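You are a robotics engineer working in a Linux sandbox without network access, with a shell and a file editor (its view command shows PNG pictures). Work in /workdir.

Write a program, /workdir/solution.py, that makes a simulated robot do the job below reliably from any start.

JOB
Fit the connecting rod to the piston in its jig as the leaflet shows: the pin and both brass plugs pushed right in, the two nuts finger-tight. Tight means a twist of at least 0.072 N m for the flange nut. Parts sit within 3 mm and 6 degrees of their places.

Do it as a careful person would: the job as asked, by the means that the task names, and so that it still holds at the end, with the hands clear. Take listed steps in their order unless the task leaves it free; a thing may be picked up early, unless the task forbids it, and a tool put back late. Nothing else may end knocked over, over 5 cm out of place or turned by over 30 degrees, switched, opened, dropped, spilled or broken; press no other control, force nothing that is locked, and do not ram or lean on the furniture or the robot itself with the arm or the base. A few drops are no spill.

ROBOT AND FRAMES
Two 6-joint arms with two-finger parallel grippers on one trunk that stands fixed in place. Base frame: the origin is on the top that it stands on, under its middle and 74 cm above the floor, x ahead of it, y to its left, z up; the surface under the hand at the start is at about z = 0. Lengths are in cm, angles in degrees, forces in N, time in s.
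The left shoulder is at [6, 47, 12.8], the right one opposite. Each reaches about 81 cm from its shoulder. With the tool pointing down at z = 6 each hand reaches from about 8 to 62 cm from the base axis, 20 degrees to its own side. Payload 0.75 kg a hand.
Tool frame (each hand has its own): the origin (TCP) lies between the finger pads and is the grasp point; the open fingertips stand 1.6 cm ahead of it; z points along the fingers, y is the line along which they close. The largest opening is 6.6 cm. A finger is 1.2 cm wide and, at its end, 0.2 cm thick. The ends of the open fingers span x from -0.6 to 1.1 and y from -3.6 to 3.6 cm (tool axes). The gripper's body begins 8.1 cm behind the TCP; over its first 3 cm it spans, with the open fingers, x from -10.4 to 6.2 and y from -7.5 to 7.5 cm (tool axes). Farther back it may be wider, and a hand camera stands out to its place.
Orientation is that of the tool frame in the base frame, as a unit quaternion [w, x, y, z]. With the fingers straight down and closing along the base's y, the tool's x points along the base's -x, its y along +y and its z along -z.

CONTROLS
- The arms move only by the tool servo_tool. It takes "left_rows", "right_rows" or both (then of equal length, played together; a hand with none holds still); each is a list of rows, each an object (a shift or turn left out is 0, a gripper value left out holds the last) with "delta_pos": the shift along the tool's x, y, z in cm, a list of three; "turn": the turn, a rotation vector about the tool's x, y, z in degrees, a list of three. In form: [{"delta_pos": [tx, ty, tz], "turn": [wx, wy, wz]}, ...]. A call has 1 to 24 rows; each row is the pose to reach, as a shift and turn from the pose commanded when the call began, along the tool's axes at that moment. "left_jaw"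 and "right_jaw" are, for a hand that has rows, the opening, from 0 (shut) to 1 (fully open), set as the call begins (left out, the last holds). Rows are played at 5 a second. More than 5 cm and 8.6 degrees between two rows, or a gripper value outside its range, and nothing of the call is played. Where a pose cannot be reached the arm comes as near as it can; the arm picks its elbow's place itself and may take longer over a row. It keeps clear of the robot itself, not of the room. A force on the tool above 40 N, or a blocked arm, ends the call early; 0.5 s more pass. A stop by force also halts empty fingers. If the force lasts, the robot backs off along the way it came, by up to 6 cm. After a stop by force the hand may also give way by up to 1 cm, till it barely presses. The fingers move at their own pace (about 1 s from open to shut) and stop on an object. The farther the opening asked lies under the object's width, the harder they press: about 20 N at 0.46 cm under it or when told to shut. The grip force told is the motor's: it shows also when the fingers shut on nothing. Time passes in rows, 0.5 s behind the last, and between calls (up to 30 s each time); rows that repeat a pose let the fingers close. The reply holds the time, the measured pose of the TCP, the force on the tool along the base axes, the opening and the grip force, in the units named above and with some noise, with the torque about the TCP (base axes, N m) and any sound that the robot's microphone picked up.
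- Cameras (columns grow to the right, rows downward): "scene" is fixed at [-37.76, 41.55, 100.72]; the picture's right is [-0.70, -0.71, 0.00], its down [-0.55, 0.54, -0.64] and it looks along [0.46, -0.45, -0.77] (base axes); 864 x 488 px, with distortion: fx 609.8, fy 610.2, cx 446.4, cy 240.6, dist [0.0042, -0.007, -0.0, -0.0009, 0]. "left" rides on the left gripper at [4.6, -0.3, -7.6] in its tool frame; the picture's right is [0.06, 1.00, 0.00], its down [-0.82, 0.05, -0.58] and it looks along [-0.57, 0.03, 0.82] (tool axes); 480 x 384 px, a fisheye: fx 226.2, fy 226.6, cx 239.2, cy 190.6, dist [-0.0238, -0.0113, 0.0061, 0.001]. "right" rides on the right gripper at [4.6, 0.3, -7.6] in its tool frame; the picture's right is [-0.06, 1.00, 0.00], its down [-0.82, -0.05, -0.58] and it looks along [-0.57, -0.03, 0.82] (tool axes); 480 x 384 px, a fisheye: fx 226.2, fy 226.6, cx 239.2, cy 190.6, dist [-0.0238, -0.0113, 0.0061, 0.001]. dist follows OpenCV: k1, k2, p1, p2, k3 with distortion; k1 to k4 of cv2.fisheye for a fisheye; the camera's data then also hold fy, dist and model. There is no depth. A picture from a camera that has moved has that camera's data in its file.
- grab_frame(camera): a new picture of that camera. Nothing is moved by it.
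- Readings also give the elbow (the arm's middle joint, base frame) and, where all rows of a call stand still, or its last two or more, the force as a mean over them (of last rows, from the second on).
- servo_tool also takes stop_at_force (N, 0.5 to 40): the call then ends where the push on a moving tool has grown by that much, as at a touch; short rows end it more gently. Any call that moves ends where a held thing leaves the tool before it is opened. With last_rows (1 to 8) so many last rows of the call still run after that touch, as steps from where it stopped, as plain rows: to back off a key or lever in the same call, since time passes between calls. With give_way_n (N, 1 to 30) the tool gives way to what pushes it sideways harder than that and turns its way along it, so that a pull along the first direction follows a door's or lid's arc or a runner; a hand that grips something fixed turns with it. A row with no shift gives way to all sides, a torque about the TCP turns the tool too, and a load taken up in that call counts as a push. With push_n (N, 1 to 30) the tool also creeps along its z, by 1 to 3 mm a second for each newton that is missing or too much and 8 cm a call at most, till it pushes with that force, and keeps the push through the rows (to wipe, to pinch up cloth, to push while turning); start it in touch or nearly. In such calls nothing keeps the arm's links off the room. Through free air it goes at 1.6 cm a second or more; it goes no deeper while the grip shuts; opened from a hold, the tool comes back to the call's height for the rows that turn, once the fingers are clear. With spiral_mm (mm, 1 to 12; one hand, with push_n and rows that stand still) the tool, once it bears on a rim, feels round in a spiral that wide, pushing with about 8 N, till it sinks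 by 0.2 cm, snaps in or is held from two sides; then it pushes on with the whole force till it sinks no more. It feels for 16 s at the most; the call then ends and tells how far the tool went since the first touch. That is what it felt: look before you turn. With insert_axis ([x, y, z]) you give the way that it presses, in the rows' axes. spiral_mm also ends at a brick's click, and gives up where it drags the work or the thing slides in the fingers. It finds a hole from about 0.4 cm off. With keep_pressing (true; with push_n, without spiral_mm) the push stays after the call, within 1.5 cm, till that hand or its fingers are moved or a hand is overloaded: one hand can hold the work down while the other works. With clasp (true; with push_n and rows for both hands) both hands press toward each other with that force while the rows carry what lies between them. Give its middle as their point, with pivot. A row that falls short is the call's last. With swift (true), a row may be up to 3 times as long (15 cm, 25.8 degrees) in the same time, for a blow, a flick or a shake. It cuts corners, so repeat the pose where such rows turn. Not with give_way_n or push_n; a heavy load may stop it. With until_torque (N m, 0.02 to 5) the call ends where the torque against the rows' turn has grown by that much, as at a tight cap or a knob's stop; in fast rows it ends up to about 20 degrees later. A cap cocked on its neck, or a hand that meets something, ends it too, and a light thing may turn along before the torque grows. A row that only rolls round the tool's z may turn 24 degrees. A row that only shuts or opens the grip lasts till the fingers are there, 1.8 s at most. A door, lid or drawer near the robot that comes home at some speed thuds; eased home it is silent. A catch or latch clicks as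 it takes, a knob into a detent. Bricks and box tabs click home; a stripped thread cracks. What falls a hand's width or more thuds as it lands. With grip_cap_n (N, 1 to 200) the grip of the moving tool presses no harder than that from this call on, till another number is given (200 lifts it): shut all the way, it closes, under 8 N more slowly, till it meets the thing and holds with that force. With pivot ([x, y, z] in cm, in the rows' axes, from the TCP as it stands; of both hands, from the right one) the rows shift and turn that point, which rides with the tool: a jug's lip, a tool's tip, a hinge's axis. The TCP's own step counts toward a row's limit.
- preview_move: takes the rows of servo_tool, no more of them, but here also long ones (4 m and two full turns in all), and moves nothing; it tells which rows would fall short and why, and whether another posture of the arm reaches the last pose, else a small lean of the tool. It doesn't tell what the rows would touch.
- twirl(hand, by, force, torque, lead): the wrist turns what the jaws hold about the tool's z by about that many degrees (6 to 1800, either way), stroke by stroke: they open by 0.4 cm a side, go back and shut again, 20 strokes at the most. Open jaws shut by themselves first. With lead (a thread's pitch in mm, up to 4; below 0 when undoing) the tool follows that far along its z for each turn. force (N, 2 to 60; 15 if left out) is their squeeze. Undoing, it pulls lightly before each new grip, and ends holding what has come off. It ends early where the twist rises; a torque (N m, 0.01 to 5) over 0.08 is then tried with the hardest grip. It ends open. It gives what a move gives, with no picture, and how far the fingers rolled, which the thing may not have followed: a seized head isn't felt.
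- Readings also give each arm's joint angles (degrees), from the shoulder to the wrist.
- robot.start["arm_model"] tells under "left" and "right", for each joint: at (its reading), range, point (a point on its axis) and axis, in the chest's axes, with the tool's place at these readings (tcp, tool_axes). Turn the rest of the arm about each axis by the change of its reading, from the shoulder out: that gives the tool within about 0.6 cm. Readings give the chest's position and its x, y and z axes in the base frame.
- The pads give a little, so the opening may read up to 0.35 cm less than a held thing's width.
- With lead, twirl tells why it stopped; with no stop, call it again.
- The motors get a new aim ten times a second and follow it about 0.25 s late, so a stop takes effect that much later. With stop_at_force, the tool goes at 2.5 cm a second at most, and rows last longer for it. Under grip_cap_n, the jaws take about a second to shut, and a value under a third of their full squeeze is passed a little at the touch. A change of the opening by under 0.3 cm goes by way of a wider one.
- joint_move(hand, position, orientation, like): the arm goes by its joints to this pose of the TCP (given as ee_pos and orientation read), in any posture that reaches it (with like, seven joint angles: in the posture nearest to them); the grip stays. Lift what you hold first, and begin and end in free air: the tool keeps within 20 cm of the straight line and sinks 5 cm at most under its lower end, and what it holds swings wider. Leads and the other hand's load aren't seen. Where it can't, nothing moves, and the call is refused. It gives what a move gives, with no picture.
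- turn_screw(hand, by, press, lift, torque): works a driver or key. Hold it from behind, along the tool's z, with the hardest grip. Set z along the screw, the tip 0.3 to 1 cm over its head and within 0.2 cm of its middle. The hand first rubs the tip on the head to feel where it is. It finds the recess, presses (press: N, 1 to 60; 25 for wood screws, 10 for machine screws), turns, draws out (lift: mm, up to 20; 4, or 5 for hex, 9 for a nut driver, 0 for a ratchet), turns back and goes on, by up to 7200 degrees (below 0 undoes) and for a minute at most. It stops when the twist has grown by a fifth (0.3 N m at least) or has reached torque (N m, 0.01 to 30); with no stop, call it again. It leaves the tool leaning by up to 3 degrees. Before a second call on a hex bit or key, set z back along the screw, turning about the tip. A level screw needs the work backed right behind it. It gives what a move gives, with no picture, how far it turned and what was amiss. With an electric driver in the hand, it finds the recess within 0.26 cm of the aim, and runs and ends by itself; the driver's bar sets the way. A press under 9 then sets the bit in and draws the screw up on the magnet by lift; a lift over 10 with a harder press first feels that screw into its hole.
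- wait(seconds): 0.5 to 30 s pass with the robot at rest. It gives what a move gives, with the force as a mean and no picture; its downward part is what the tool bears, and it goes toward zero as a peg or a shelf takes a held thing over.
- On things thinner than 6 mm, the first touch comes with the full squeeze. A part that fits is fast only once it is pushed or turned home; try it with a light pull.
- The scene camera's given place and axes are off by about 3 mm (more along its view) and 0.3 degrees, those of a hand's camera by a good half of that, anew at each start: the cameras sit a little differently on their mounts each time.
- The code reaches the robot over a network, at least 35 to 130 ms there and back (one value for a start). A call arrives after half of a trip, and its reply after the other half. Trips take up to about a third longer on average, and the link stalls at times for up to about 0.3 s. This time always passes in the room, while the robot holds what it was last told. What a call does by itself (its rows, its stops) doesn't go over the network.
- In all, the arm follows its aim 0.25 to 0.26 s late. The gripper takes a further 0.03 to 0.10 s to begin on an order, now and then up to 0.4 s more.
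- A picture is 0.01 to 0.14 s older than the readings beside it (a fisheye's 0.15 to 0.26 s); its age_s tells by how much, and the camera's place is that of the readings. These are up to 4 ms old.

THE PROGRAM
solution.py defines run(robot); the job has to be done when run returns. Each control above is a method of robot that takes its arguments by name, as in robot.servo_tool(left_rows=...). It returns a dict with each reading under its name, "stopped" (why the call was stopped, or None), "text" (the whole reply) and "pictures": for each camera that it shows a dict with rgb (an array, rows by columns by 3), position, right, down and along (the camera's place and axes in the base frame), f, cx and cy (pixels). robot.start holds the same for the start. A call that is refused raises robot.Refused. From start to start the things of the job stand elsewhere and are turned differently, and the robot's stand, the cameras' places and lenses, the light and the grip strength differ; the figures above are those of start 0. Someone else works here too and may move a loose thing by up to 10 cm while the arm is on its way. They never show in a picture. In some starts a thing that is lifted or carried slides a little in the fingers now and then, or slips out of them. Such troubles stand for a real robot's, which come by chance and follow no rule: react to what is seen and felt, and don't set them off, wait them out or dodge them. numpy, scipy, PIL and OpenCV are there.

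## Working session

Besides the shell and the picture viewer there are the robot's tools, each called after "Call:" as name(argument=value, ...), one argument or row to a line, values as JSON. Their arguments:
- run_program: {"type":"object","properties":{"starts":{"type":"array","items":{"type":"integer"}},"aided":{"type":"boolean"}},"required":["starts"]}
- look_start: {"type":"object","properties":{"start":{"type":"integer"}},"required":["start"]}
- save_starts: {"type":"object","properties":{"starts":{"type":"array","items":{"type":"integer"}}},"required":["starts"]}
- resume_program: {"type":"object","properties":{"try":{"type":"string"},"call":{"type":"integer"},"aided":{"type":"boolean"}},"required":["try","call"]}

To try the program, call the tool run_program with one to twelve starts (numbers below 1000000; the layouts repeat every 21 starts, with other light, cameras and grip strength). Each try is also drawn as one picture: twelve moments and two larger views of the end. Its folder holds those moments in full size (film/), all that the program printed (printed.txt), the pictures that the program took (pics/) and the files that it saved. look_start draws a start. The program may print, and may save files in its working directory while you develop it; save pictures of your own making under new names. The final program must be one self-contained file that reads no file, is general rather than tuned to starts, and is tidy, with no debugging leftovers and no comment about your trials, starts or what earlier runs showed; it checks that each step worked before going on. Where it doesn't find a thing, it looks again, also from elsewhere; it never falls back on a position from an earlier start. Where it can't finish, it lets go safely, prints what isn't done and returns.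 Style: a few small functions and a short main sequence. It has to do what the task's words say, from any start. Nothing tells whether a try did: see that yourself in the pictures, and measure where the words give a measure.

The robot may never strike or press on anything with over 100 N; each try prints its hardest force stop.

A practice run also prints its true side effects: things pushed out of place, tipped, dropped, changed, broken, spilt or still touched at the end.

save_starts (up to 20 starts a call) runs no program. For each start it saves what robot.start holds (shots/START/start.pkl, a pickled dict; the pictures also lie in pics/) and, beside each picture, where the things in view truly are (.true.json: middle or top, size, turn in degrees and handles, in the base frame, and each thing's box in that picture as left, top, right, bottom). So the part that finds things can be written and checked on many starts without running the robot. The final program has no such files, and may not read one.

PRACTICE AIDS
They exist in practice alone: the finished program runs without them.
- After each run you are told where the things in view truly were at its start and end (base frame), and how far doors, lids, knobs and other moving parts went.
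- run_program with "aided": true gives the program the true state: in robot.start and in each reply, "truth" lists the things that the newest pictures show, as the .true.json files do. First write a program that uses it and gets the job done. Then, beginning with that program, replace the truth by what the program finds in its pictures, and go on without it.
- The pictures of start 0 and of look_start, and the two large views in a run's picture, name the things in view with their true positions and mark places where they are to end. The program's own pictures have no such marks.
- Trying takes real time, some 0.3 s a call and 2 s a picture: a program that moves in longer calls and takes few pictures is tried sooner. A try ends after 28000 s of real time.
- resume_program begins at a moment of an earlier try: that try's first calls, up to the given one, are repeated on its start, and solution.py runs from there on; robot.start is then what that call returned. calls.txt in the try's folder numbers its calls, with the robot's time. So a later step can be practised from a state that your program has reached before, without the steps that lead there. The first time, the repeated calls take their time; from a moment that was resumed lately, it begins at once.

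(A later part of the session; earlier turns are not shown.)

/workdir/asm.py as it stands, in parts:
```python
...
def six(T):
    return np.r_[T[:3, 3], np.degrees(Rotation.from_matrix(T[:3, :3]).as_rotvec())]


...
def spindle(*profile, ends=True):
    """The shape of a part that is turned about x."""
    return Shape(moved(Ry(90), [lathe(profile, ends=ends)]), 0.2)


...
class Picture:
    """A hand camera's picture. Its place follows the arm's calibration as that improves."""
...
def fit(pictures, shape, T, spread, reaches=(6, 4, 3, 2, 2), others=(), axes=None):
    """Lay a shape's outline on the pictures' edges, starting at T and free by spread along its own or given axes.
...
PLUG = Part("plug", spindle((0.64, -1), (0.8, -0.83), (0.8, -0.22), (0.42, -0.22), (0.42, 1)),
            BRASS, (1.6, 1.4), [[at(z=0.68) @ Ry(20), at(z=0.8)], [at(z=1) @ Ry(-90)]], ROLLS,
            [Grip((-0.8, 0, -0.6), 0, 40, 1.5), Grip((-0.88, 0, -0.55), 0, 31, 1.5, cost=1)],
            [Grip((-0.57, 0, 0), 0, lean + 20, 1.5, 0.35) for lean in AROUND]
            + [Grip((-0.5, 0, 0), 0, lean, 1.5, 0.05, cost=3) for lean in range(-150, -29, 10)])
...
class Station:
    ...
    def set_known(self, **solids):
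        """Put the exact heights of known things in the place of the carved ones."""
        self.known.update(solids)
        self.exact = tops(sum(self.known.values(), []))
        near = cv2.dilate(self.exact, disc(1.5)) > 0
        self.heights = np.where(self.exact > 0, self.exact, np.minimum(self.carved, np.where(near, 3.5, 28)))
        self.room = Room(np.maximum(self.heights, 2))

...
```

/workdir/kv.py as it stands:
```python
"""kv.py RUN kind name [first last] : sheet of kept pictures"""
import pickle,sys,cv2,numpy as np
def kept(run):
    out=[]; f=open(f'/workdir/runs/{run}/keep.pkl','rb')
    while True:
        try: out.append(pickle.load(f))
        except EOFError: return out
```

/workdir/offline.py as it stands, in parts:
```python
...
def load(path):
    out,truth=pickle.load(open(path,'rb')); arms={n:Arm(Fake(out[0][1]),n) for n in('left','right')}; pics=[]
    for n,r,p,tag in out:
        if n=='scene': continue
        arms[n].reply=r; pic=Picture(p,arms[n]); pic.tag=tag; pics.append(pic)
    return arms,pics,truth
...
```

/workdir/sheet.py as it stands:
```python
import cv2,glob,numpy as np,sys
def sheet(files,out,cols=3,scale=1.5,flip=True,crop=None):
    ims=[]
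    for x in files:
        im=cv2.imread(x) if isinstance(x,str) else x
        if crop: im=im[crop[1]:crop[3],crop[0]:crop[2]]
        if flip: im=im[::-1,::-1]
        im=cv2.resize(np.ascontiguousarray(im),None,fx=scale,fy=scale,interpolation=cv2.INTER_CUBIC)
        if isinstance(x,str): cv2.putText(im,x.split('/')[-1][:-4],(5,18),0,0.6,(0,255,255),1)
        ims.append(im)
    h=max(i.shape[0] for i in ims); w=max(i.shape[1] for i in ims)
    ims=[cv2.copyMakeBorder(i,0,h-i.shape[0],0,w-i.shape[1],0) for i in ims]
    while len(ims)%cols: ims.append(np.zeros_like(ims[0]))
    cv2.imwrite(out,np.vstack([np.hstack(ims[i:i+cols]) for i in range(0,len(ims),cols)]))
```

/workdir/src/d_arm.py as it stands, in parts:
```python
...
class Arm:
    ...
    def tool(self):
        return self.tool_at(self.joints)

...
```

```bash
cd /workdir && grep -n "" runs/028_start9/log.txt | awk -F'[][ ]' '$2>=196 && $2<=316' | grep -vE "sighting|route [0-9]+ 0.0 0.0|spot pin|look for|views" | cut -c1-230 | sed -E 's/ +/ /g; s/^[0-9]+://' | head -120; ls runs/028_start9/pics | sed -n 60,110p | tr '\n' ' '
```

```text
[196 385s] jig offset 0.6 [0.2 0.03 0.09]
[196 385s] piston 0.48 -0.62 [([16.0, 0.0, 7.1], -91.0, 0)]
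[196 385s] pushed pin 0.04 0.24 [-2.53 0. 0. ] TRUE [([16.0, 0.7, 7.2], -91.0, 10)] [([16.0, 0.7, 7.2], -91.0, 10)] [([16.0, 0.0, 7.1], -91.0, 0)]
[196 385s] CHECKPOINT 2 cpu 43.85
[196 385s] === STEP plug
[202 400s] spot plug 0.66 0.35 0.2 [ 4.96 19.84 0.72 -0.38 19.82 2.2 ]
[202 400s] choose plug direct 0.04 seat 0.04 detour -10.0 None
[205 410s] last look plug 0.39 [ 0.22 0.05 -0.27] [ 0.05 -0.24 1.96] TRUE [([4.4, 19.7, 0.7], -175.0, 20), ([15.5, 35.8, 0.7], 19.0, 20)]
[206 412s] settle [-0.27 0.13 0.04] [-0.56 0.84 -0.45]
[207 415s] settle [ 0.01 0.04 -0.01] [ 0.07 -0.1 0.07]
[208 416s] advance 0.6 [ 0.58 0.05 -1.75] [-1.1, -0.4, 0.4]
[209 418s] advance 1.26 [ 0.43 0.07 -1.11] [-0.3, -0.1, 1.6]
[210 419s] advance 1.92 [ 0.21 0.04 -0.59] [-0.8, -0.8, 1.8]
[211 421s] advance 2.48 [-0.03 0.11 -0.05] [-1.6, -0.1, 4.9]
[212 422s] gripped plug 1.44 [0.08 0.12 0.01 0.12 0.28 0.42]
[214 424s] in hand plug 1.44 [ 0.56 -0.11 -0.02 -0.12 0.56 -0.15 0.04 -2.43] True TRUE [([4.6, 20.2, 5.4], -175.0, 18), ([15.5, 35.8, 0.7], 19.0, 20)]
[217 432s] in hand plug 1.44 [ 0.49 0.04 -0.01 -0.68 0.5 -0.07 0.3 14.84] True TRUE [([16.1, 5.6, 6.8], 90.0, 11), ([15.5, 35.8, 0.7], 19.0, 20)]
[217 432s] jig offset 0.58 [0.28 0.07 0.07] ERR [-0. -0.12 -0.02]
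[217 432s] piston 0.48 -0.66 [([16.0, 0.0, 7.1], -91.0, 0)]
[218 435s] settle [-0.39 -0.37 0.38] [ 0.48 -0.55 -0.26]
[219 437s] settle [ 0.05 -0.02 0. ] [-0.03 -0.01 0.21]
[220 439s] advance 0.5 [-0.06 -1.49 0.02] [-0.6, 1.3, -0.7]
[221 440s] advance 0.98 [ 0. -1.02 -0.03] [-0.2, 1.9, -1.3]
[222 441s] advance 1.46 [ 0.02 -0.61 -0.06] [0.2, 1.6, -0.1]
[223 443s] advance 1.86 [ 0.01 -0.22 -0.01] [-0.2, 2.5, -0.8]
[224 444s] advance 2.08 [0.07 0. 0.08] [-1.0, 1.6, 0.3]
[224 444s] inserted plug -0.0 (0, 0)
[227 447s] jig offset 0.59 [0.21 0.02 0.06]
[227 447s] piston 0.42 -1.49 [([16.0, 0.0, 7.1], -91.0, 0)]
[229 452s] settle [-0.34 -0.33 0.33] [ 0.48 -0.61 -0.21]
[230 454s] settle [ 0.06 -0.03 -0.09] [-0.14 0.03 -0.04]
[231 456s] settle [-0.02 -0.01 0. ] [-0.03 -0. -0.18]
[232 458s] advance 0.5 [ 0. -1.26 0.03] [-0.2, 2.2, 0.3]
[233 459s] advance 0.94 [-0.08 -0.85 -0.04] [0.0, 2.1, 0.5]
[234 460s] advance 1.35 [-0.03 -0.42 0.09] [-1.3, 2.2, 1.2]
[235 462s] advance 1.77 [-0.13 -0.04 0.02] [-0.7, 2.4, -0.3]
[239 467s] jig offset 0.6 [0.22 0.05 0.06]
[239 467s] piston 0.46 -1.13 [([16.0, 0.0, 7.1], -91.0, 0)]
[239 467s] pushed plug 0.04 0.07 [-3. 0. 0.] TRUE [([16.0, 14.4, 1.0], 68.0, 90), ([15.5, 35.8, 0.7], 19.0, 20)] [([16.0, 0.0, 7.2], -91.0, 3)] [([16.0, 0.0, 7.1], -91.0, 0)]
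[239 467s] CHECKPOINT 3 cpu 51.54
[239 467s] === STEP plug
[247 489s] spot plug 0.67 0.32 0.21 [ 16.3 35.92 0.82 28.69 3.62 -163.36]
[247 489s] choose plug direct inf seat 0.94 detour 3.96 (np.float64(1.0826648928598852), 'left', array([ 18. , -15. , 0.68, -166.49, 44.61, 29.36]))
[250 501s] last look plug 0.34 [ 0.06 0.01 -0.32] [-0.14 0.29 2.36] TRUE [([16.0, 14.4, 1.0], 68.0, 90), ([15.5, 35.8, 0.7], 19.0, 20)]
[251 504s] settle [-0.4 0.18 -0.23] [-0.77 0.85 -0.02]
[252 506s] settle [-0.06 -0.05 0. ] [0.01 0.15 0.24]
[253 508s] advance 0.6 [-0.73 -0.23 -1.84] [0.1, 0.5, 0.5]
[254 509s] advance 1.13 [-0.47 -0.2 -1.31] [-0.8, -0.3, 1.2]
[255 510s] advance 1.72 [-0.36 -0.16 -0.78] [0.3, -0.6, 0.1]
[256 511s] advance 2.25 [-0.15 -0.13 -0.25] [0.7, 0.4, 1.7]
[257 512s] advance 2.55 [-0.05 -0.11 0.02] [0.8, 0.2, 0.5]
[258 514s] gripped plug 1.43 [ 0.08 -0.07 -0.01 -0.02 -0.11 0.01]
[260 516s] in hand plug 1.43 [ 0.49 -0.03 0.04 1.9 0.56 -0.07 0.24 4.74] True TRUE [([16.0, 14.4, 1.0], 68.0, 90), ([15.0, 36.0, 5.7], 18.0, 19)]
[260 516s] route 45 29.09 0.3
[264 528s] in hand plug 1.43 [ 0.48 0.04 0.01 1.64 0.47 -0.01 0.11 2.9 ] True TRUE [([16.0, 14.4, 1.0], 68.0, 90), ([17.6, -15.2, 3.3], 152.0, 22)]
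[265 531s] settle [-0.68 -0.08 0.36] [-0.92 -0.51 -0.23]
[266 534s] settle [-0.08 -0.18 0.14] [-0.16 0.48 0.39]
[267 535s] advance 0.5 [-0.04 -0.09 -1.12] [0.6, -2.2, 0.4]
[268 537s] advance 1.14 [ 0.06 -0.11 -0.35] [0.0, -3.2, 0.5]
[269 538s] advance 1.5 [ 0.07 -0.17 -0.23] [-0.6, 5.9, 0.1]
[270 539s] advance 1.73 [ 0.09 -0.16 -0.03] [-0.4, 4.1, 0.2]
[270 539s] inserted plug 0.03 (0, 0)
[272 542s] route 34 26.18 0.95
[281 574s] spot plug 0.69 0.33 0.19 [ 17.75 -15. 0.77 4.59 19.55 -26.23]
[281 574s] choose plug direct 0.94 seat 0.94 detour -10.0 None
[283 578s] last look plug 0.33 [ 0.01 -0.05 -0.01] [-0.25 -0.37 -1.78] TRUE [([16.0, 14.4, 1.0], 68.0, 90), ([17.5, -15.1, 0.7], 152.0, 20)]
[284 581s] settle [ 0.31 -0.76 0.06] [ 1.23 -1.48 -0.34]
[285 584s] settle [ 0.08 0.06 -0.07] [ 0.25 0.03 -0.01]
[286 585s] advance 0.6 [ 0.63 -0.29 -1.84] [-0.9, 1.2, 1.4]
[287 586s] advance 1.22 [ 0.32 -0.25 -1.28] [-0.3, 0.7, 1.0]
[288 588s] advance 1.83 [ 0.21 -0.18 -0.63] [-0.4, 1.0, 0.4]
[289 589s] advance 2.49 [ 0.02 -0.06 -0.03] [-0.7, 0.5, 2.4]
[290 591s] gripped plug 1.44 [-0.01 -0.01 -0.02 0.06 0.07 0.17]
[292 593s] in hand plug 1.44 [ 0.48 -0.05 0.06 -1.47 0.5 -0.15 0.25 -2.67] True TRUE [([16.0, 14.4, 1.0], 68.0, 90), ([17.5, -15.7, 5.2], 151.0, 19)]
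[295 601s] in hand plug 1.44 [ 0.44 0.03 0.02 0.16 0.43 -0.01 0.12 5.13] True TRUE [([16.0, 14.4, 1.0], 68.0, 90), ([16.0, -5.0, 6.8], -91.0, 13)]
[295 601s] jig offset 0.55 [-0.04 -0.01 0.03] ERR [-0.05 -0.11 0.05]
[295 601s] piston 0.46 -0.9 [([16.0, 0.0, 7.1], -91.0, 0)]
[296 604s] settle [-0. 0.1 0.3] [ 0.15 0.9 -1.15]
[297 606s] settle [-0.05 -0. 0.01] [0.12 0.08 0.25]
[298 608s] advance 0.5 [0.03 1.36 0.01] [-0.7, -3.0, 0.9]
[299 609s] advance 1.08 [-0.06 0.87 0.01] [0.0, -2.7, 0.4]
[300 610s] advance 1.58 [-0. 0.38 -0.06] [-1.0, -2.4, -0.5]
[301 612s] advance 1.95 [ 0.03 -0.03 -0.01] [-0.8, -3.5, 1.0]
[301 612s] inserted plug -0.03 (0, 0)
[304 615s] jig offset 0.52 [-0.06 0. 0.03]
[304 615s] piston 0.36 -1.08 [([16.0, 0.0, 7.1], -91.0, 0)]
[306 620s] settle [ 0.17 -0.07 0.31] [ 0.68 0.88 -0.61]
[307 622s] settle [-0.08 0.12 0.02] [-0.2 0.11 -0.19]
[308 623s] advance 0.5 [-0.2 1.05 -0.07] [-0.7, -2.6, 0.0]
[309 625s] advance 1.07 [-0.2 0.48 -0.08] [0.2, -3.0, -0.6]
[310 626s] advance 1.55 [-0.12 -0. -0.15] [-0.7, -2.1, 0.9]
[314 631s] jig offset 0.54 [-0.04 0.04 0.04]
[314 631s] piston 0.42 -1.8 [([16.0, 0.0, 7.1], -91.0, 0)]
[314 631s] pushed plug -0.0 0.07 [-3.05 -0.02 -0. ] TRUE [([16.0, 14.4, 1.0], 68.0, 90), ([14.8, -8.5, 0.7], -73.0, 34)] [([16.0, 0.0, 7.2], -91.0, 1)] [([16.0, 0.0, 7.1], -91.0, 0)]
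[314 631s] CHECKPOINT 4 cpu 71.74
140_left.png 142_left.json 142_left.png 146_left.json 146_left.png 159_left.json 159_left.png 161_left.json 161_left.png 163_left.json 163_left.png 173_left.json 173_left.png 175_left.json 175_left.png 177_left.json 177_left.png 181_left.json 181_left.png 194_left.json 194_left.png 199_left.json 199_left.png 217_left.json 217_left.png 231_left.json 231_left.png 233_left.json 233_left.png 236_left.json 236_left.png 238_left.json 238_left.png 241_left.json 241_left.png 251_left.json 251_left.png 254_left.json 254_left.png 265_left.json 265_left.png 278_left.json 278_left.png 281_left.json 281_left.png 283_left.json 283_left.png 286_left.json 286_left.png 290_left.json 290_left.png 
```

```bash
cd /workdir && ls runs/028_start9/pics/*.png | sed -n 44,75p | xargs -n1 basename | tr '\n' ' '; grep -E "^ *(19[0-9]|2[0-3][0-9]) " runs/028_start9/calls.txt | cut -c1-90 | head -5; python -c "
from sheet import sheet
import glob
f=sorted(glob.glob('runs/028_start9/pics/*left.png'))
f=[x for x in f if 215<=int(x.split('/')[-1][:3])<=300]
print(len(f))
sheet(f[-12:],'tmp/a.png',4,2,True,[120,60,360,280])
"
```

```text
233_left.png 236_left.png 238_left.png 241_left.png 251_left.png 254_left.png 265_left.png 278_left.png 281_left.png 283_left.png 286_left.png 290_left.png 301_left.png 305_left.png 319_right.png 321_right.png 323_right.png 325_right.png 335_right.png 338_right.png 348_right.png 358_right.png 360_right.png 362_right.png 366_left.png 368_left.png 370_left.png 373_left.png 375_left.png 378_left.png 381_left.png 394_left.png 190 377.1 s servo_tool
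191 378.4 s servo_tool
192 379.7 s servo_tool
193 381.1 s servo_tool
194 383.2 s servo_tool
14
```

View /workdir/tmp/a.png

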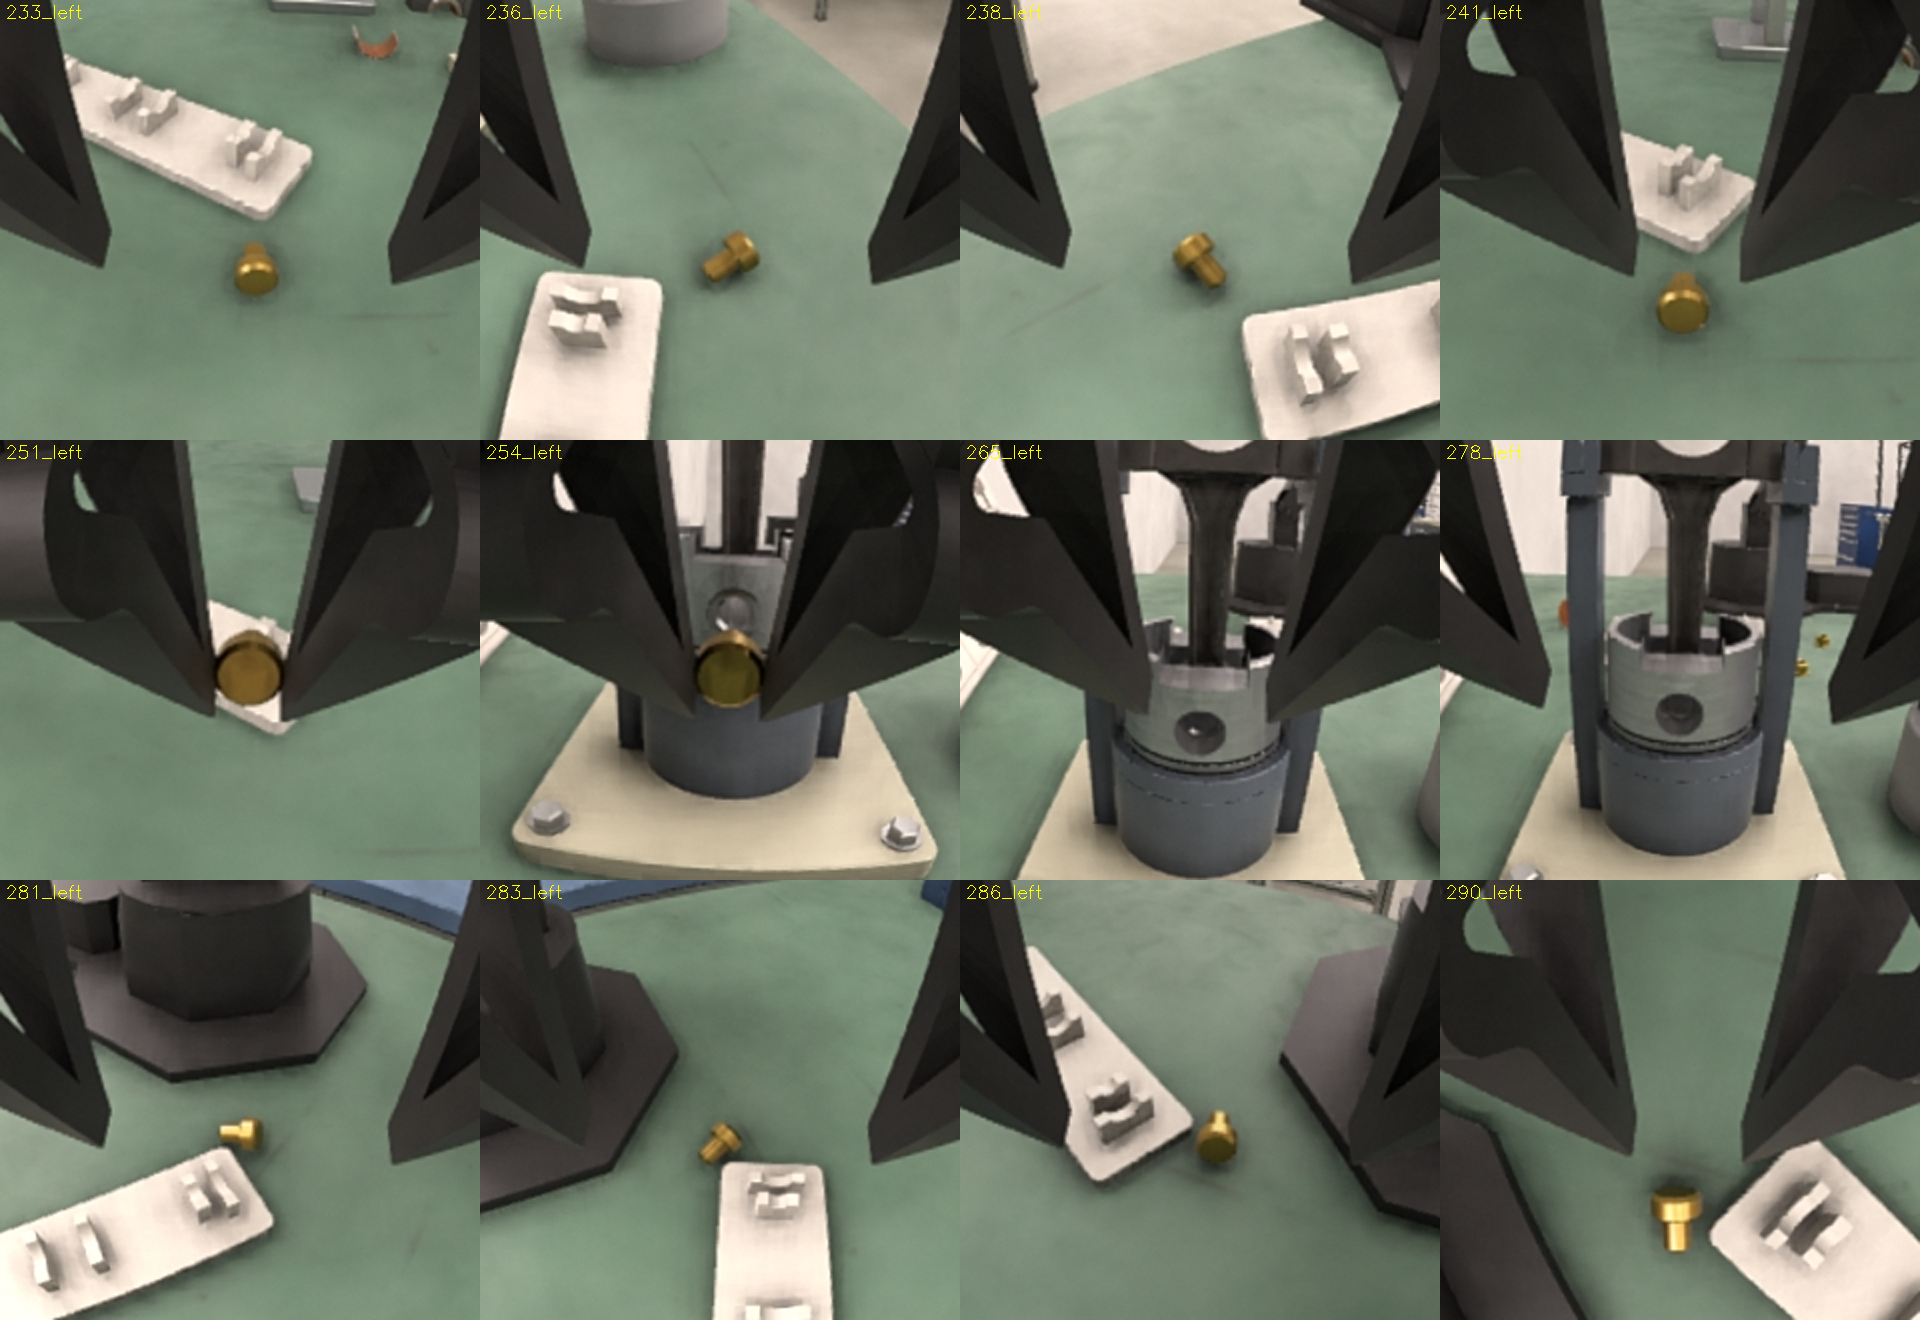

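```bash
cd /workdir && sed -n '/CHECKPOINT 2/,$p' runs/028_start6/log.txt | grep -vE "sighting|route [0-9]+ 0.0 0.0|spot pin|look for|settle|hover" | cut -c1-200 | sed -E 's/ +/ /g; s/TRUE.*//' | head -130
```

```text
[234 576s] CHECKPOINT 2 cpu 122.67
[234 576s] === STEP plug
[234 576s] views right [0. 1. 0.]
[242 602s] spot plug 0.51 0.27 0.43 [ 12.24 -19.04 0.93 91.02 -52.29 90.99]
[242 602s] spot plug 0.5 0.31 0.42 [ 13.59 -23.49 0.83 105.07 -36.75 105.04]
[242 602s] views left [0. 0. 0.]
[249 622s] spot plug 0.68 0.34 0.18 [ 12.58 12.77 0.71 -23.31 9.6 133.54]
[249 622s] choose plug direct 6.0 seat 0.16 detour -4.16 None
[251 629s] last look plug 0.34 [-0.14 0.14 -0.31] [0.41 0.51 2.43] 
[256 640s] advance 0.6 [-0.34 0.3 -1.81] [0.8, -0.6, 1.5]
[257 642s] advance 1.1 [-0.27 0.22 -1.14] [0.9, -0.4, 0.4]
[258 643s] advance 1.78 [-0.13 0.11 -0.71] [1.2, -0.4, 2.3]
[259 644s] advance 2.23 [-0.09 0.06 -0.2 ] [0.4, -1.7, 1.9]
[260 645s] advance 2.45 [-0.08 -0.07 -0.01] [0.8, 0.5, 0.3]
[261 647s] gripped plug 1.41 [ 0.03 0.08 -0.01 0.01 0.02 -0.43]
[263 648s] in hand plug 1.41 [ 0.53 -0.08 -0.01 -1.48 0.54 -0.04 -0.1 -3.24] True 
[266 655s] in hand plug 1.41 [ 0.45 0.02 -0.02 -0.69 0.47 0.08 -0.11 -1.21] True 
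[266 655s] jig offset 0.53 [0.05 0.03 0.02] ERR [ 0.16 -0.19 -0.09]
[266 655s] piston 0.45 1.64 [([16.0, 0.0, 7.1], -89.0, 0)]
[270 664s] advance 0.5 [ 0.01 -1.38 0.03] [0.9, 2.6, 0.1]
[271 666s] advance 0.98 [ 0.07 -0.94 0.05] [-0.1, 3.6, 0.6]
[272 667s] advance 1.42 [ 0.04 -0.56 0.1 ] [0.3, 3.3, -0.7]
[273 668s] advance 1.8 [ 0.07 -0.1 0.02] [0.0, 1.9, -0.5]
[274 669s] advance 1.9 [ 0.07 -0.05 -0.01] [0.0, 3.2, 0.2]
[274 669s] inserted plug 0.05 (0, 0)
[277 672s] jig offset 0.57 [ 0.07 0.06 -0.01]
[277 672s] piston 0.43 1.95 [([16.0, 0.0, 7.1], -89.0, 0)]
[281 682s] advance 0.5 [-0. -1.09 -0.07] [0.8, 3.0, 0.2]
[282 683s] advance 1.08 [-0.07 -0.57 0.04] [-0.6, 2.3, 0.1]
[283 684s] advance 1.6 [-0.08 -0.03 0.05] [-0.9, 2.6, -0.8]
[287 689s] jig offset 0.59 [0.05 0.01 0.05]
[287 689s] piston 0.45 0.94 [([16.0, 0.0, 7.1], -89.0, 0)]
[287 689s] pushed plug 0.03 0.06 [-2.09 -0.01 0. ] 
[287 689s] CHECKPOINT 3 cpu 139.32
[287 689s] === STEP plug
[287 689s] views left [12.56 1.67 1.67]
[295 713s] spot plug 0.68 0.35 0.2 [ 14.8 36.16 0.73 8.39 18.82 -47.53]
[295 713s] choose plug direct inf seat 0.81 detour 4.12 (np.float64(4.004804319832646), 'left', array([ 39. , 6. , 0.68, 166.49, 44.61, -29.36]))
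[295 713s] route 44 5.48 0.3
[298 730s] last look plug 0.39 [-0.34 0.24 -0.28] [ 0.09 0.13 -1.18] 
[302 739s] advance 0.6 [-1.19 0.51 -1.33] [1.5, -1.1, 1.4]
[303 740s] advance 1.29 [-0.76 0.4 -0.89] [1.3, -0.2, 1.0]
[304 742s] advance 1.91 [-0.5 0.32 -0.53] [4.7, -0.8, 10.6]
[305 743s] advance 2.37 [-0.5 0.3 -0.51] [10.4, -1.9, 22.4]
[305 743s] gripped plug 2.35 [-0.09 -0.05 0.77 -0. -0.32 -0.06]
[307 746s] TROUBLE plug the plug was not gripped well
[307 746s] views left [12.56 1.67 1.67]
[307 746s] route 12 10.78 1.03
[314 762s] spot plug 0.7 0.33 0.18 [ 14.86 36.15 0.63 4.77 12.63 -49.27]
[314 762s] choose plug direct inf seat 0.81 detour 16.9 (np.float64(16.760539647872193), 'left', array([ 39. , 6. , 0.8 , 173.87, 46.59, 0. ]))
[314 762s] route 46 5.6 0.31
[317 778s] last look plug 0.31 [-0.16 0.13 0.03] [0.23 0.18 1.13] 
[320 784s] advance 0.6 [-1.36 0.83 -1.08] [0.5, -0.7, 1.1]
[321 785s] advance 1.14 [-0.96 0.52 -0.75] [0.7, -1.0, 1.2]
[322 787s] advance 1.74 [-0.54 0.35 -0.34] [0.8, -0.3, 1.0]
[323 788s] advance 2.34 [-0.44 0.24 -0.26] [10.5, -5.7, 14.8]
[324 789s] advance 2.5 [-0.44 0.24 -0.25] [12.0, -7.3, 18.8]
[324 789s] gripped plug 2.36 [-0.05 0.03 0.55 -0.24 0.05 -0.15]
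[326 792s] TROUBLE plug the plug was not gripped well
[326 792s] views left [12.52 1.67 1.67]
[326 792s] route 12 10.56 1.11
[333 808s] spot plug 0.69 0.34 0.2 [ 14.82 36.17 0.72 8.23 18.86 -46.73]
[333 808s] choose plug direct inf seat 0.81 detour 15.76 (np.float64(15.761235438473719), 'left', array([35.5 , 6. , 0.68, -5.24, 19.54, 29.69]))
[333 808s] route 21 21.86 1.09
[335 818s] last look plug 0.39 [ 0.17 -0.04 -0.33] [-0.44 -0.35 -1.81] 
[340 829s] !! servo_tool ["left hand out of reach, approached as far as the arm can: row 1 (row 1: the arm would meet the robot's body; short by 0.3 cm and 0.0 degrees)"]
[340 829s] TROUBLE plug the left arm was stopped: out of reach
[340 829s] views left [12.54 1.67 1.67]
[340 829s] route 26 31.22 1.84
[348 848s] spot plug 0.71 0.33 0.19 [ 14.82 36.19 0.68 8.47 18.81 -47.91]
[348 848s] choose plug direct inf seat 0.81 detour 15.86 (np.float64(15.862466159284592), 'left', array([35.5 , 6. , 0.68, -5.24, 19.54, 29.69]))
[348 848s] route 21 22.37 1.12
[350 857s] last look plug 0.37 [ 0.16 -0.09 -0.32] [-0.5 -0.44 -0.44] 
[353 863s] !! servo_tool ["left hand out of reach, approached as far as the arm can: row 2 (row 2: the arm would meet the robot's body; short by 0.6 cm and 0.0 degrees)"]
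[353 863s] TROUBLE plug the left arm was stopped: out of reach
[353 863s] views left [12.54 1.67 1.67]
[353 863s] route 26 30.4 1.75
[361 882s] spot plug 0.71 0.33 0.19 [ 14.83 36.19 0.67 8.84 18.68 -50.12]
[361 882s] choose plug direct inf seat 0.81 detour 15.88 (np.float64(15.88147609987378), 'left', array([35.5 , 6. , 0.68, -5.24, 19.54, 29.69]))
[361 882s] route 21 22.47 1.13
[363 892s] last look plug 0.37 [ 0.16 -0.09 -0.34] [-0.4 -0.37 1.3 ] 
[365 895s] !! servo_tool ["left hand out of reach, approached as far as the arm can: row 2 (row 2: the arm would meet the robot's body; short by 0.6 cm and 0.0 degrees)"]
[365 895s] TROUBLE plug the left arm was stopped: out of reach
[365 895s] views left [12.53 1.67 1.67]
[365 895s] route 26 31.15 1.83
[373 914s] spot plug 0.7 0.32 0.19 [ 14.82 36.18 0.73 8.01 19. -45.28]
[373 914s] choose plug direct inf seat 0.81 detour 13.07 (np.float64(13.071803050069907), 'left', array([39. , 6. , 0.68, -5.24, 19.54, 29.69]))
[373 914s] route 22 13.9 1.21
[375 924s] last look plug 0.3 [ 0.02 0.1 -0.33] [-0.22 -0.11 -2.67] 
[379 932s] advance 0.6 [-0.6 0.7 -1.59] [0.0, 0.5, 1.8]
[380 934s] advance 1.17 [-0.42 0.51 -1.14] [0.1, -1.1, 0.2]
[381 935s] advance 1.69 [-0.21 0.35 -0.63] [1.3, 0.4, 1.2]
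[382 936s] advance 2.26 [-0.08 0.2 -0.12] [1.3, -0.4, 0.9]
[383 937s] advance 2.47 [-0.05 0.16 -0.06] [3.1, -2.9, 9.4]
[384 938s] advance 2.6 [-0.05 0.16 -0.06] [2.2, -3.2, 15.2]
[385 939s] advance 2.72 [-0.05 0.16 -0.06] [3.9, -3.6, 19.5]
[386 940s] advance 2.85 [-0.05 0.15 -0.06] [3.1, -3.5, 23.1]
[387 942s] gripped plug 1.46 [0.05 0.01 0.07 0.11 0.43 0.3 ]
[389 944s] in hand plug 1.45 [ 0.57 -0.11 -0.03 -2.07 0.6 -0.2 0.08 -4.46] True 
[390 947s] !! servo_tool ['heard: thud', 'stopped in row 14 (left hand): the held thing left the tool; the commanded pose is now the measured one']
[390 947s] TROUBLE plug the left arm was stopped: stopped in row 14 (left hand): the held thing left the tool; the commanded pose is now the measured one
[392 951s] views left [0. 0.48 1.67]
[398 964s] views right [0. 0. 0.]
[398 964s] route 27 10.76 1.16
[407 988s] spot plug 0.48 0.28 0.41 [ 12.27 -18.92 0.75 -126.58 -1.59 -126.68]
[407 988s] spot plug 0.47 0.28 0.4 [ 13.64 -23.5 0.8 -45.39 -81.45 -45.38]
[407 988s] spot plug 0.17 0.29 0.4 [ 13.64 -23.49 0.8 76.41 -64.41 76.37]
[425 1017s] views left [3.67 1.67 1.67]
[432 1036s] spot plug 0.65 0.31 0.19 [20.07 3.88 1.66 -0.69 19.92 3.93]
[432 1036s] choose plug direct 57.02 seat 0.81 detour 8.16 (np.float64(8.049789187242697), 'left', array([ 39. , 6. , 0.68, 166.49, 44.61, -29.36]))
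[432 1036s] route 19 37.75 4.55
[434 1044s] last look plug 0.34 [-0.2 -0.1 -0.03] [-0. 0. -0.41] 
[435 1046s] !! servo_tool ['stopped in row 6 (left hand): the force on the tool passed its limit at 49 N (the readings are from after the stop); the commanded pose is now the measured one']
[435 1046s] TROUBLE plug the left arm was stopped: stopped in row 6 (left hand): the force on the tool passed its limit at 49 N (the readings are from after the stop); the commanded pose is now the me
[435 1046s] views left [4.15 1.67 1.67]
[435 1046s] route 30 5.48 0.3
[442 1063s] spot plug 0.62 0.33 0.22 [20.02 3.88 1.75 -0.59 19.9 3.38]
[442 1063s] choose plug direct 56.94 seat 0.81 detour 8.16 (np.float64(8.049964101317105), 'left', array([ 39. , 6. , 0.68, 166.49, 44.61, -29.36]))
[442 1063s] route 13 41.11 4.45
[444 1072s] last look plug 0.36 [-0.09 -0.09 -0.02] [-0.01 -0.15 -0.83] 
[445 1074s] !! servo_tool ['stopped in row 7 (left hand): the force on the tool passed its limit at 44 N (the readings are from after the stop); the commanded pose is now the measured one']
[445 1074s] TROUBLE plug the left arm was stopped: stopped in row 7 (left hand): the force on the tool passed its limit at 44 N (the readings are from after the stop); the commanded pose is now the me
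[445 1074s] views left [4.15 1.67 1.67]
[445 1074s] route 34 24.3 2.22
[452 1093s] spot plug 0.62 0.34 0.22 [20.02 3.88 1.69 -0.93 19.88 5.21]
[452 1093s] choose plug direct 53.01 seat 0.81 detour 8.17 (np.float64(8.052279603166726), 'left', array([ 39. , 6. , 0.68, 166.49, 44.61, -29.36]))
[452 1093s] route 13 35.37 1.48
[453 1101s] !! servo_tool ['stopped in row 15 (left hand): the force on the tool passed its limit at 40 N (the readings are from after the stop); the commanded pose is now the measured one']
[453 1101s] TROUBLE plug the left arm was stopped: stopped in row 15 (left hand): the force on the tool passed its limit at 40 N (the readings are from after the stop); the commanded pose is now the m
[453 1101s] views left [4.15 1.67 1.67]
```

```bash
cd /workdir && cp -r src tmp/src_028 && cat t_hand4.py | head -40; cat offline.py; cat t_plan.py | head -60
```

```text
from offline import *
import sys
def getpic(run,st,k,gap):
    f=glob.glob(f'runs/{run}/pics/{k:03d}_*.png')[0][:-4]; n=f.split('_')[-1]; arm=st.arms[n=='right']
    d=json.load(open(f+'.json')); d['rgb']=cv2.imread(f+'.png')[:,:,::-1].copy(); C=np.eye(4); C[:3]=np.array([d['right'],d['down'],d['along'],d['position']]).T
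    T=C@inv(MOUNTS[n]); x,y,z,w=Rotation.from_matrix(T[:3,:3]).as_quat()
    arm.reply={n+'_orientation':[w,x,y,z],n+'_ee_pos':T[:3,3],n+'_gripper_width':gap}; return Picture(d,arm)
def measure(p,part,hold):
    tool=p.tool; poses=[tool@at(*TIP)@Ry(a)@at(*-TIP)@hold for a in np.linspace(-18,18,19)]
    shifts=lattice(-.6,.6,0,0,-.5,1,.06)@tool[:3,:3].T
    return match([p],part,poses,shifts,[.15,.02,.15,.3,6,.5],3,axes=tool)
ims=[]
for run,part,ks,gap in (('027_start6',ROD,(65,69,81),1.88),('027_start9',PIN,(127,132,140,146,208),1.49),('027_start3',PIN,(120,124,132,140,151),1.47),('027_start9',PLUG,(264,267,302,306),1.43)):
    n,st,_=pickle.load(open(f'runs/{run}/cp1.pkl','rb')); st.set_known(); hold=inv(part.grips[0].pose)
    for k in ks:
        p=getpic(run,st,k,gap); t=time.time(); m,T=measure(p,part,hold); t=time.time()-t
        oth=moved(T,part.shape.solids)+st.known[ROD.name]
        J0=search([p],JIG,[st.jig],lattice(*[-.7,.7]*3,.1),oth)[0]
        out=[]
        for S in (st.jig,J0):
            J,s,_=fit([p],JIG,S,[1,1,1,.15,.15,.15],(6,4,3,2,2),oth); out+=[round(s,2),apply(J@inv(st.jig),T[:3,3])-T[:3,3]]
        P,s,_=fit([p],PISTON,J,[.005]*3+[.02,.02,5],(4,3,2,2),oth+moved(J,JIG.solids[:12]))
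        print(run,k,round(t,1),round(m,2),six(at(*-TIP)@inv(p.tool)@T@inv(hold)@at(*TIP))[[0,2,4]],'rel',apply(st.jig@inv(J),T[:3,3])-st.jig[:3,3]+[16,0,0],*out,'piston',round(s,2),six(inv(J)@P)[[0,1,2,5]])
        ims.append(cv2.resize(closeup(p,[p.outline(part.shape,T)[1],p.outline(PISTON,P,oth)[1]],330,15),(320,320)))
ims.append(ims[-1]*0); cv2.imwrite('tmp/a.png',np.vstack([np.hstack(ims[i:i+6]) for i in (0,6,12)]))
from asm import *
import pickle,time
from sheet import sheet
np.set_printoptions(precision=2,suppress=True,linewidth=170)
class Fake:
    def __init__(s,r): s.start=r
def load(path):
    out,truth=pickle.load(open(path,'rb')); arms={n:Arm(Fake(out[0][1]),n) for n in('left','right')}; pics=[]
    for n,r,p,tag in out:
        if n=='scene': continue
        arms[n].reply=r; pic=Picture(p,arms[n]); pic.tag=tag; pics.append(pic)
    return arms,pics,truth
def draw(p,uvs,scale=3,box=None,flip=True):
    im=cv2.resize(p.rgb[:,:,::-1],None,fx=scale,fy=scale,interpolation=cv2.INTER_CUBIC)
    for uv,col in zip(uvs,[(0,0,255),(255,255,0),(0,255,255),(255,0,255)]*5):
        for u,v in uv: cv2.circle(im,(int(((u+.5)*scale-.5)*8),int(((v+.5)*scale-.5)*8)),6,col,-1,cv2.LINE_AA,3)
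    if box is not None: b=np.maximum((np.array(box)*scale).astype(int),0); im=im[b[1]:b[3],b[0]:b[2]]
    return np.ascontiguousarray(im[::-1,::-1]) if flip else im
def closeup(p,uvs,size=400,pad=8):
    uv=np.vstack(uvs)
    if not len(uv): return draw(p,[],size/480)
    c=(uv.max(0)+uv.min(0))/2; h=(uv.max(0)-uv.min(0)).max()/2+pad
    return draw(p,uvs,size/2/h,[c[0]-h,c[1]-h,c[0]+h,c[1]+h])
TRUTH=pickle.load(open('/workdir/truth.pkl','rb'))
import json,glob
def run_pictures(run):
    """Pictures rebuilt from a run folder"""
    class R: pass
    arms={}; pics=[]
    for n in('left','right'):
        a=Arm.__new__(Arm); a.name=n; a.side=1 if n=='left' else -1; a.shoulder=at(6,47*a.side,12.79); a.mount=MOUNTS[n]; a.error=np.zeros(12); arms[n]=a
    for f in sorted(glob.glob(f'/workdir/runs/{run}/pics/*.json')):
        n=f.split('_')[-1][:-5]
        if n not in arms: continue
        d=json.load(open(f)); d['rgb']=cv2.imread(f[:-5]+'.png')[:,:,::-1].copy(); C=np.eye(4); C[:3]=np.array([d['right'],d['down'],d['along'],d['position']]).T
        T=C@inv(MOUNTS[n]); x,y,z,w=Rotation.from_matrix(T[:3,:3]).as_quat(); a=arms[n]
        a.reply={n+'_orientation':[w,x,y,z],n+'_ee_pos':T[:3,3],n+'_gripper_width':6.58}; p=Picture(d,a); p.file=f; pics.append(p)
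    return list(arms.values()),pics
def station(s):
    st,out,truth=pickle.load(open(glob.glob(f'/workdir/runs/02[56]_start{21+s}/out.pkl')[0],'rb')); st.set_known(); return st,out,truth
def put_arm(a,T):
    a.sent=a.shoulder@forward(a.joints_for(T)); x,y,z,w=Rotation.from_matrix(a.sent[:3,:3]).as_quat(); a.reply=dict(a.reply); a.reply[a.name+'_orientation']=[w,x,y,z]; a.reply[a.name+'_ee_pos']=a.sent[:3,3]
from offline import *
import asm,sys
P={'gudgeon pin':PIN,'pin plug':PLUG,'rod shell':SHELL,'setting mandrel':MANDREL,'rod cap':CAP,'flange nut':NUT}
res=pickle.load(open('tmp/rec0.pkl','rb'))+pickle.load(open('tmp/rec1.pkl','rb'))
last=[None]
def note(*a):
    if a[0]=='choose': last[0]=a
asm.note=note
for s in eval(sys.argv[1]):
    st,out,_=station(s); st.leads=[]; st.load=None; st.known[ROD.name]=st.known.pop('rod'); st.set_known(); jig=st.jig; rod=jig@at(z=SPLIT)
    def show(name,part,T,pics,seats):
        t0=time.process_time()
        try: arm,grip,tool,goals=choose(st,st.room_about(pics,part,T),part,T,seats); r=arm.name[0]+str((part.grips+part.spare).index(grip))
        except Trouble as e: r='FAIL'
        a=last[0]; print(f"{s:2d} {name:8s} {r:5s} direct {a[3]:5.1f} seat {a[5]:4.1f}",f"detour {a[7]:.1f} pick {a[8][0]:.1f} to {a[8][2][:3]}" if a[8] else '',f"{time.process_time()-t0:.1f}s",flush=True)
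    show('rod',ROD,out[0][1],out[0][2],top_seats(rod,4.3,.05)); st.set_known(**{ROD.name:moved(rod,ROD.shape.solids)})
    k=0
    for (name,t,pics),r in zip(out[1:],[r for r in res if r[0]==s]):
        rows=[x for x in r[3] if norm(x[4][:2]-t['centre'][:2])<1.3]
        if not rows: print(s,name,'not recognised'); continue
        T=max(rows,key=lambda x:x[1])[3]; part=P[name]
        if part is PIN: show('pin',PIN,T,pics,bore_seats(jig,0,5.6,2.25,(0,180)))
        elif part is PLUG:
            for side in (0,180): show(f'plug{side}',PLUG,T,pics,bore_seats(jig,-1.8,2.7,.85,[side]))
        elif part is NUT: k+=1; show('nut',NUT,T,pics,top_seats(rod@at(0,STUD_Y*(-1)**k,CAP_HEIGHT),1.7,.75,[Rz(a) for a in AROUND]))
        else: show(name[-7:],part,T,pics,top_seats(rod,*{SHELL:(2.2,.5),MANDREL:(2.6,.05),CAP:(4,.8)}[part]))
```

```bash
cd /workdir && cat > t_r.py <<'EOF'
from offline import *
from kv import kept
def pic(st,shot):
    n,q,gap,d=shot; arm=st.arms[n=='right']; p=Picture.__new__(Picture)
    p.rgb,p.arm,p.joints,p.gap=d['rgb'],arm,q,gap; p.focal,p.centre=np.array([d['f'],d['fy']]),np.array([d['cx'],d['cy']]); p.lens=[*d['dist'][::-1],1]; return p
if __name__=='__main__':
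  for run in('028_start9','028_start6'):
    n,st,_=pickle.load(open(f'runs/{run}/cp1.pkl','rb')); st.set_known()
    for k,kind,name,shots,hold,truth in kept(run):
        if name=='plug' and kind=='in hand':
            p=pic(st,shots[-1]); out=[]
            for R in(.8,.785,.77):
                sh=spindle((R-.16,-1),(R,-.83),(R,-.22),(0.42,-.22),(0.42,1))
                T=p.tool@inv(PLUG.grips[0].pose)
                if norm(six(inv(T)@p.tool@hold)[3:])>8: T=p.tool@hold
                F,s,_=fit([p],sh,T,[1,.05,.3,.3,.3,.5],(4,3,2,2,2,2)); out+=[R,round(s,2),six(inv(T)@F)[[0,2]]]
            print(run,k,*out)
EOF
python t_r.py
```

```text
028_start9 214 0.8 0.56 [ 0.08 -0.  ] 0.785 0.56 [-0.07  0.06] 0.77 0.56 [-0.26  0.13]
028_start9 217 0.8 0.49 [-0.08  0.03] 0.785 0.5 [-0.25  0.1 ] 0.77 0.5 [-0.42  0.16]
028_start9 260 0.8 0.47 [0.03 0.11] 0.785 0.47 [0.04 0.13] 0.77 0.48 [0.04 0.12]
028_start9 264 0.8 0.47 [0.07 0.26] 0.785 0.47 [0.07 0.27] 0.77 0.47 [0.07 0.26]
028_start9 292 0.8 0.48 [ 0.29 -0.09] 0.785 0.47 [ 0.12 -0.01] 0.77 0.48 [-0.1   0.07]
028_start9 295 0.8 0.44 [ 0.11 -0.05] 0.785 0.44 [-0.06  0.02] 0.77 0.46 [-0.22  0.08]
028_start6 263 0.8 0.5 [0.13 0.01] 0.785 0.5 [-0.02  0.1 ] 0.77 0.5 [-0.19  0.2 ]
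028_start6 266 0.8 0.48 [-0.18  0.09] 0.785 0.48 [-0.32  0.17] 0.77 0.48 [-0.46  0.26]
028_start6 389 0.8 0.51 [0.04 0.14] 0.785 0.53 [0.05 0.13] 0.77 0.53 [0.05 0.14]
```

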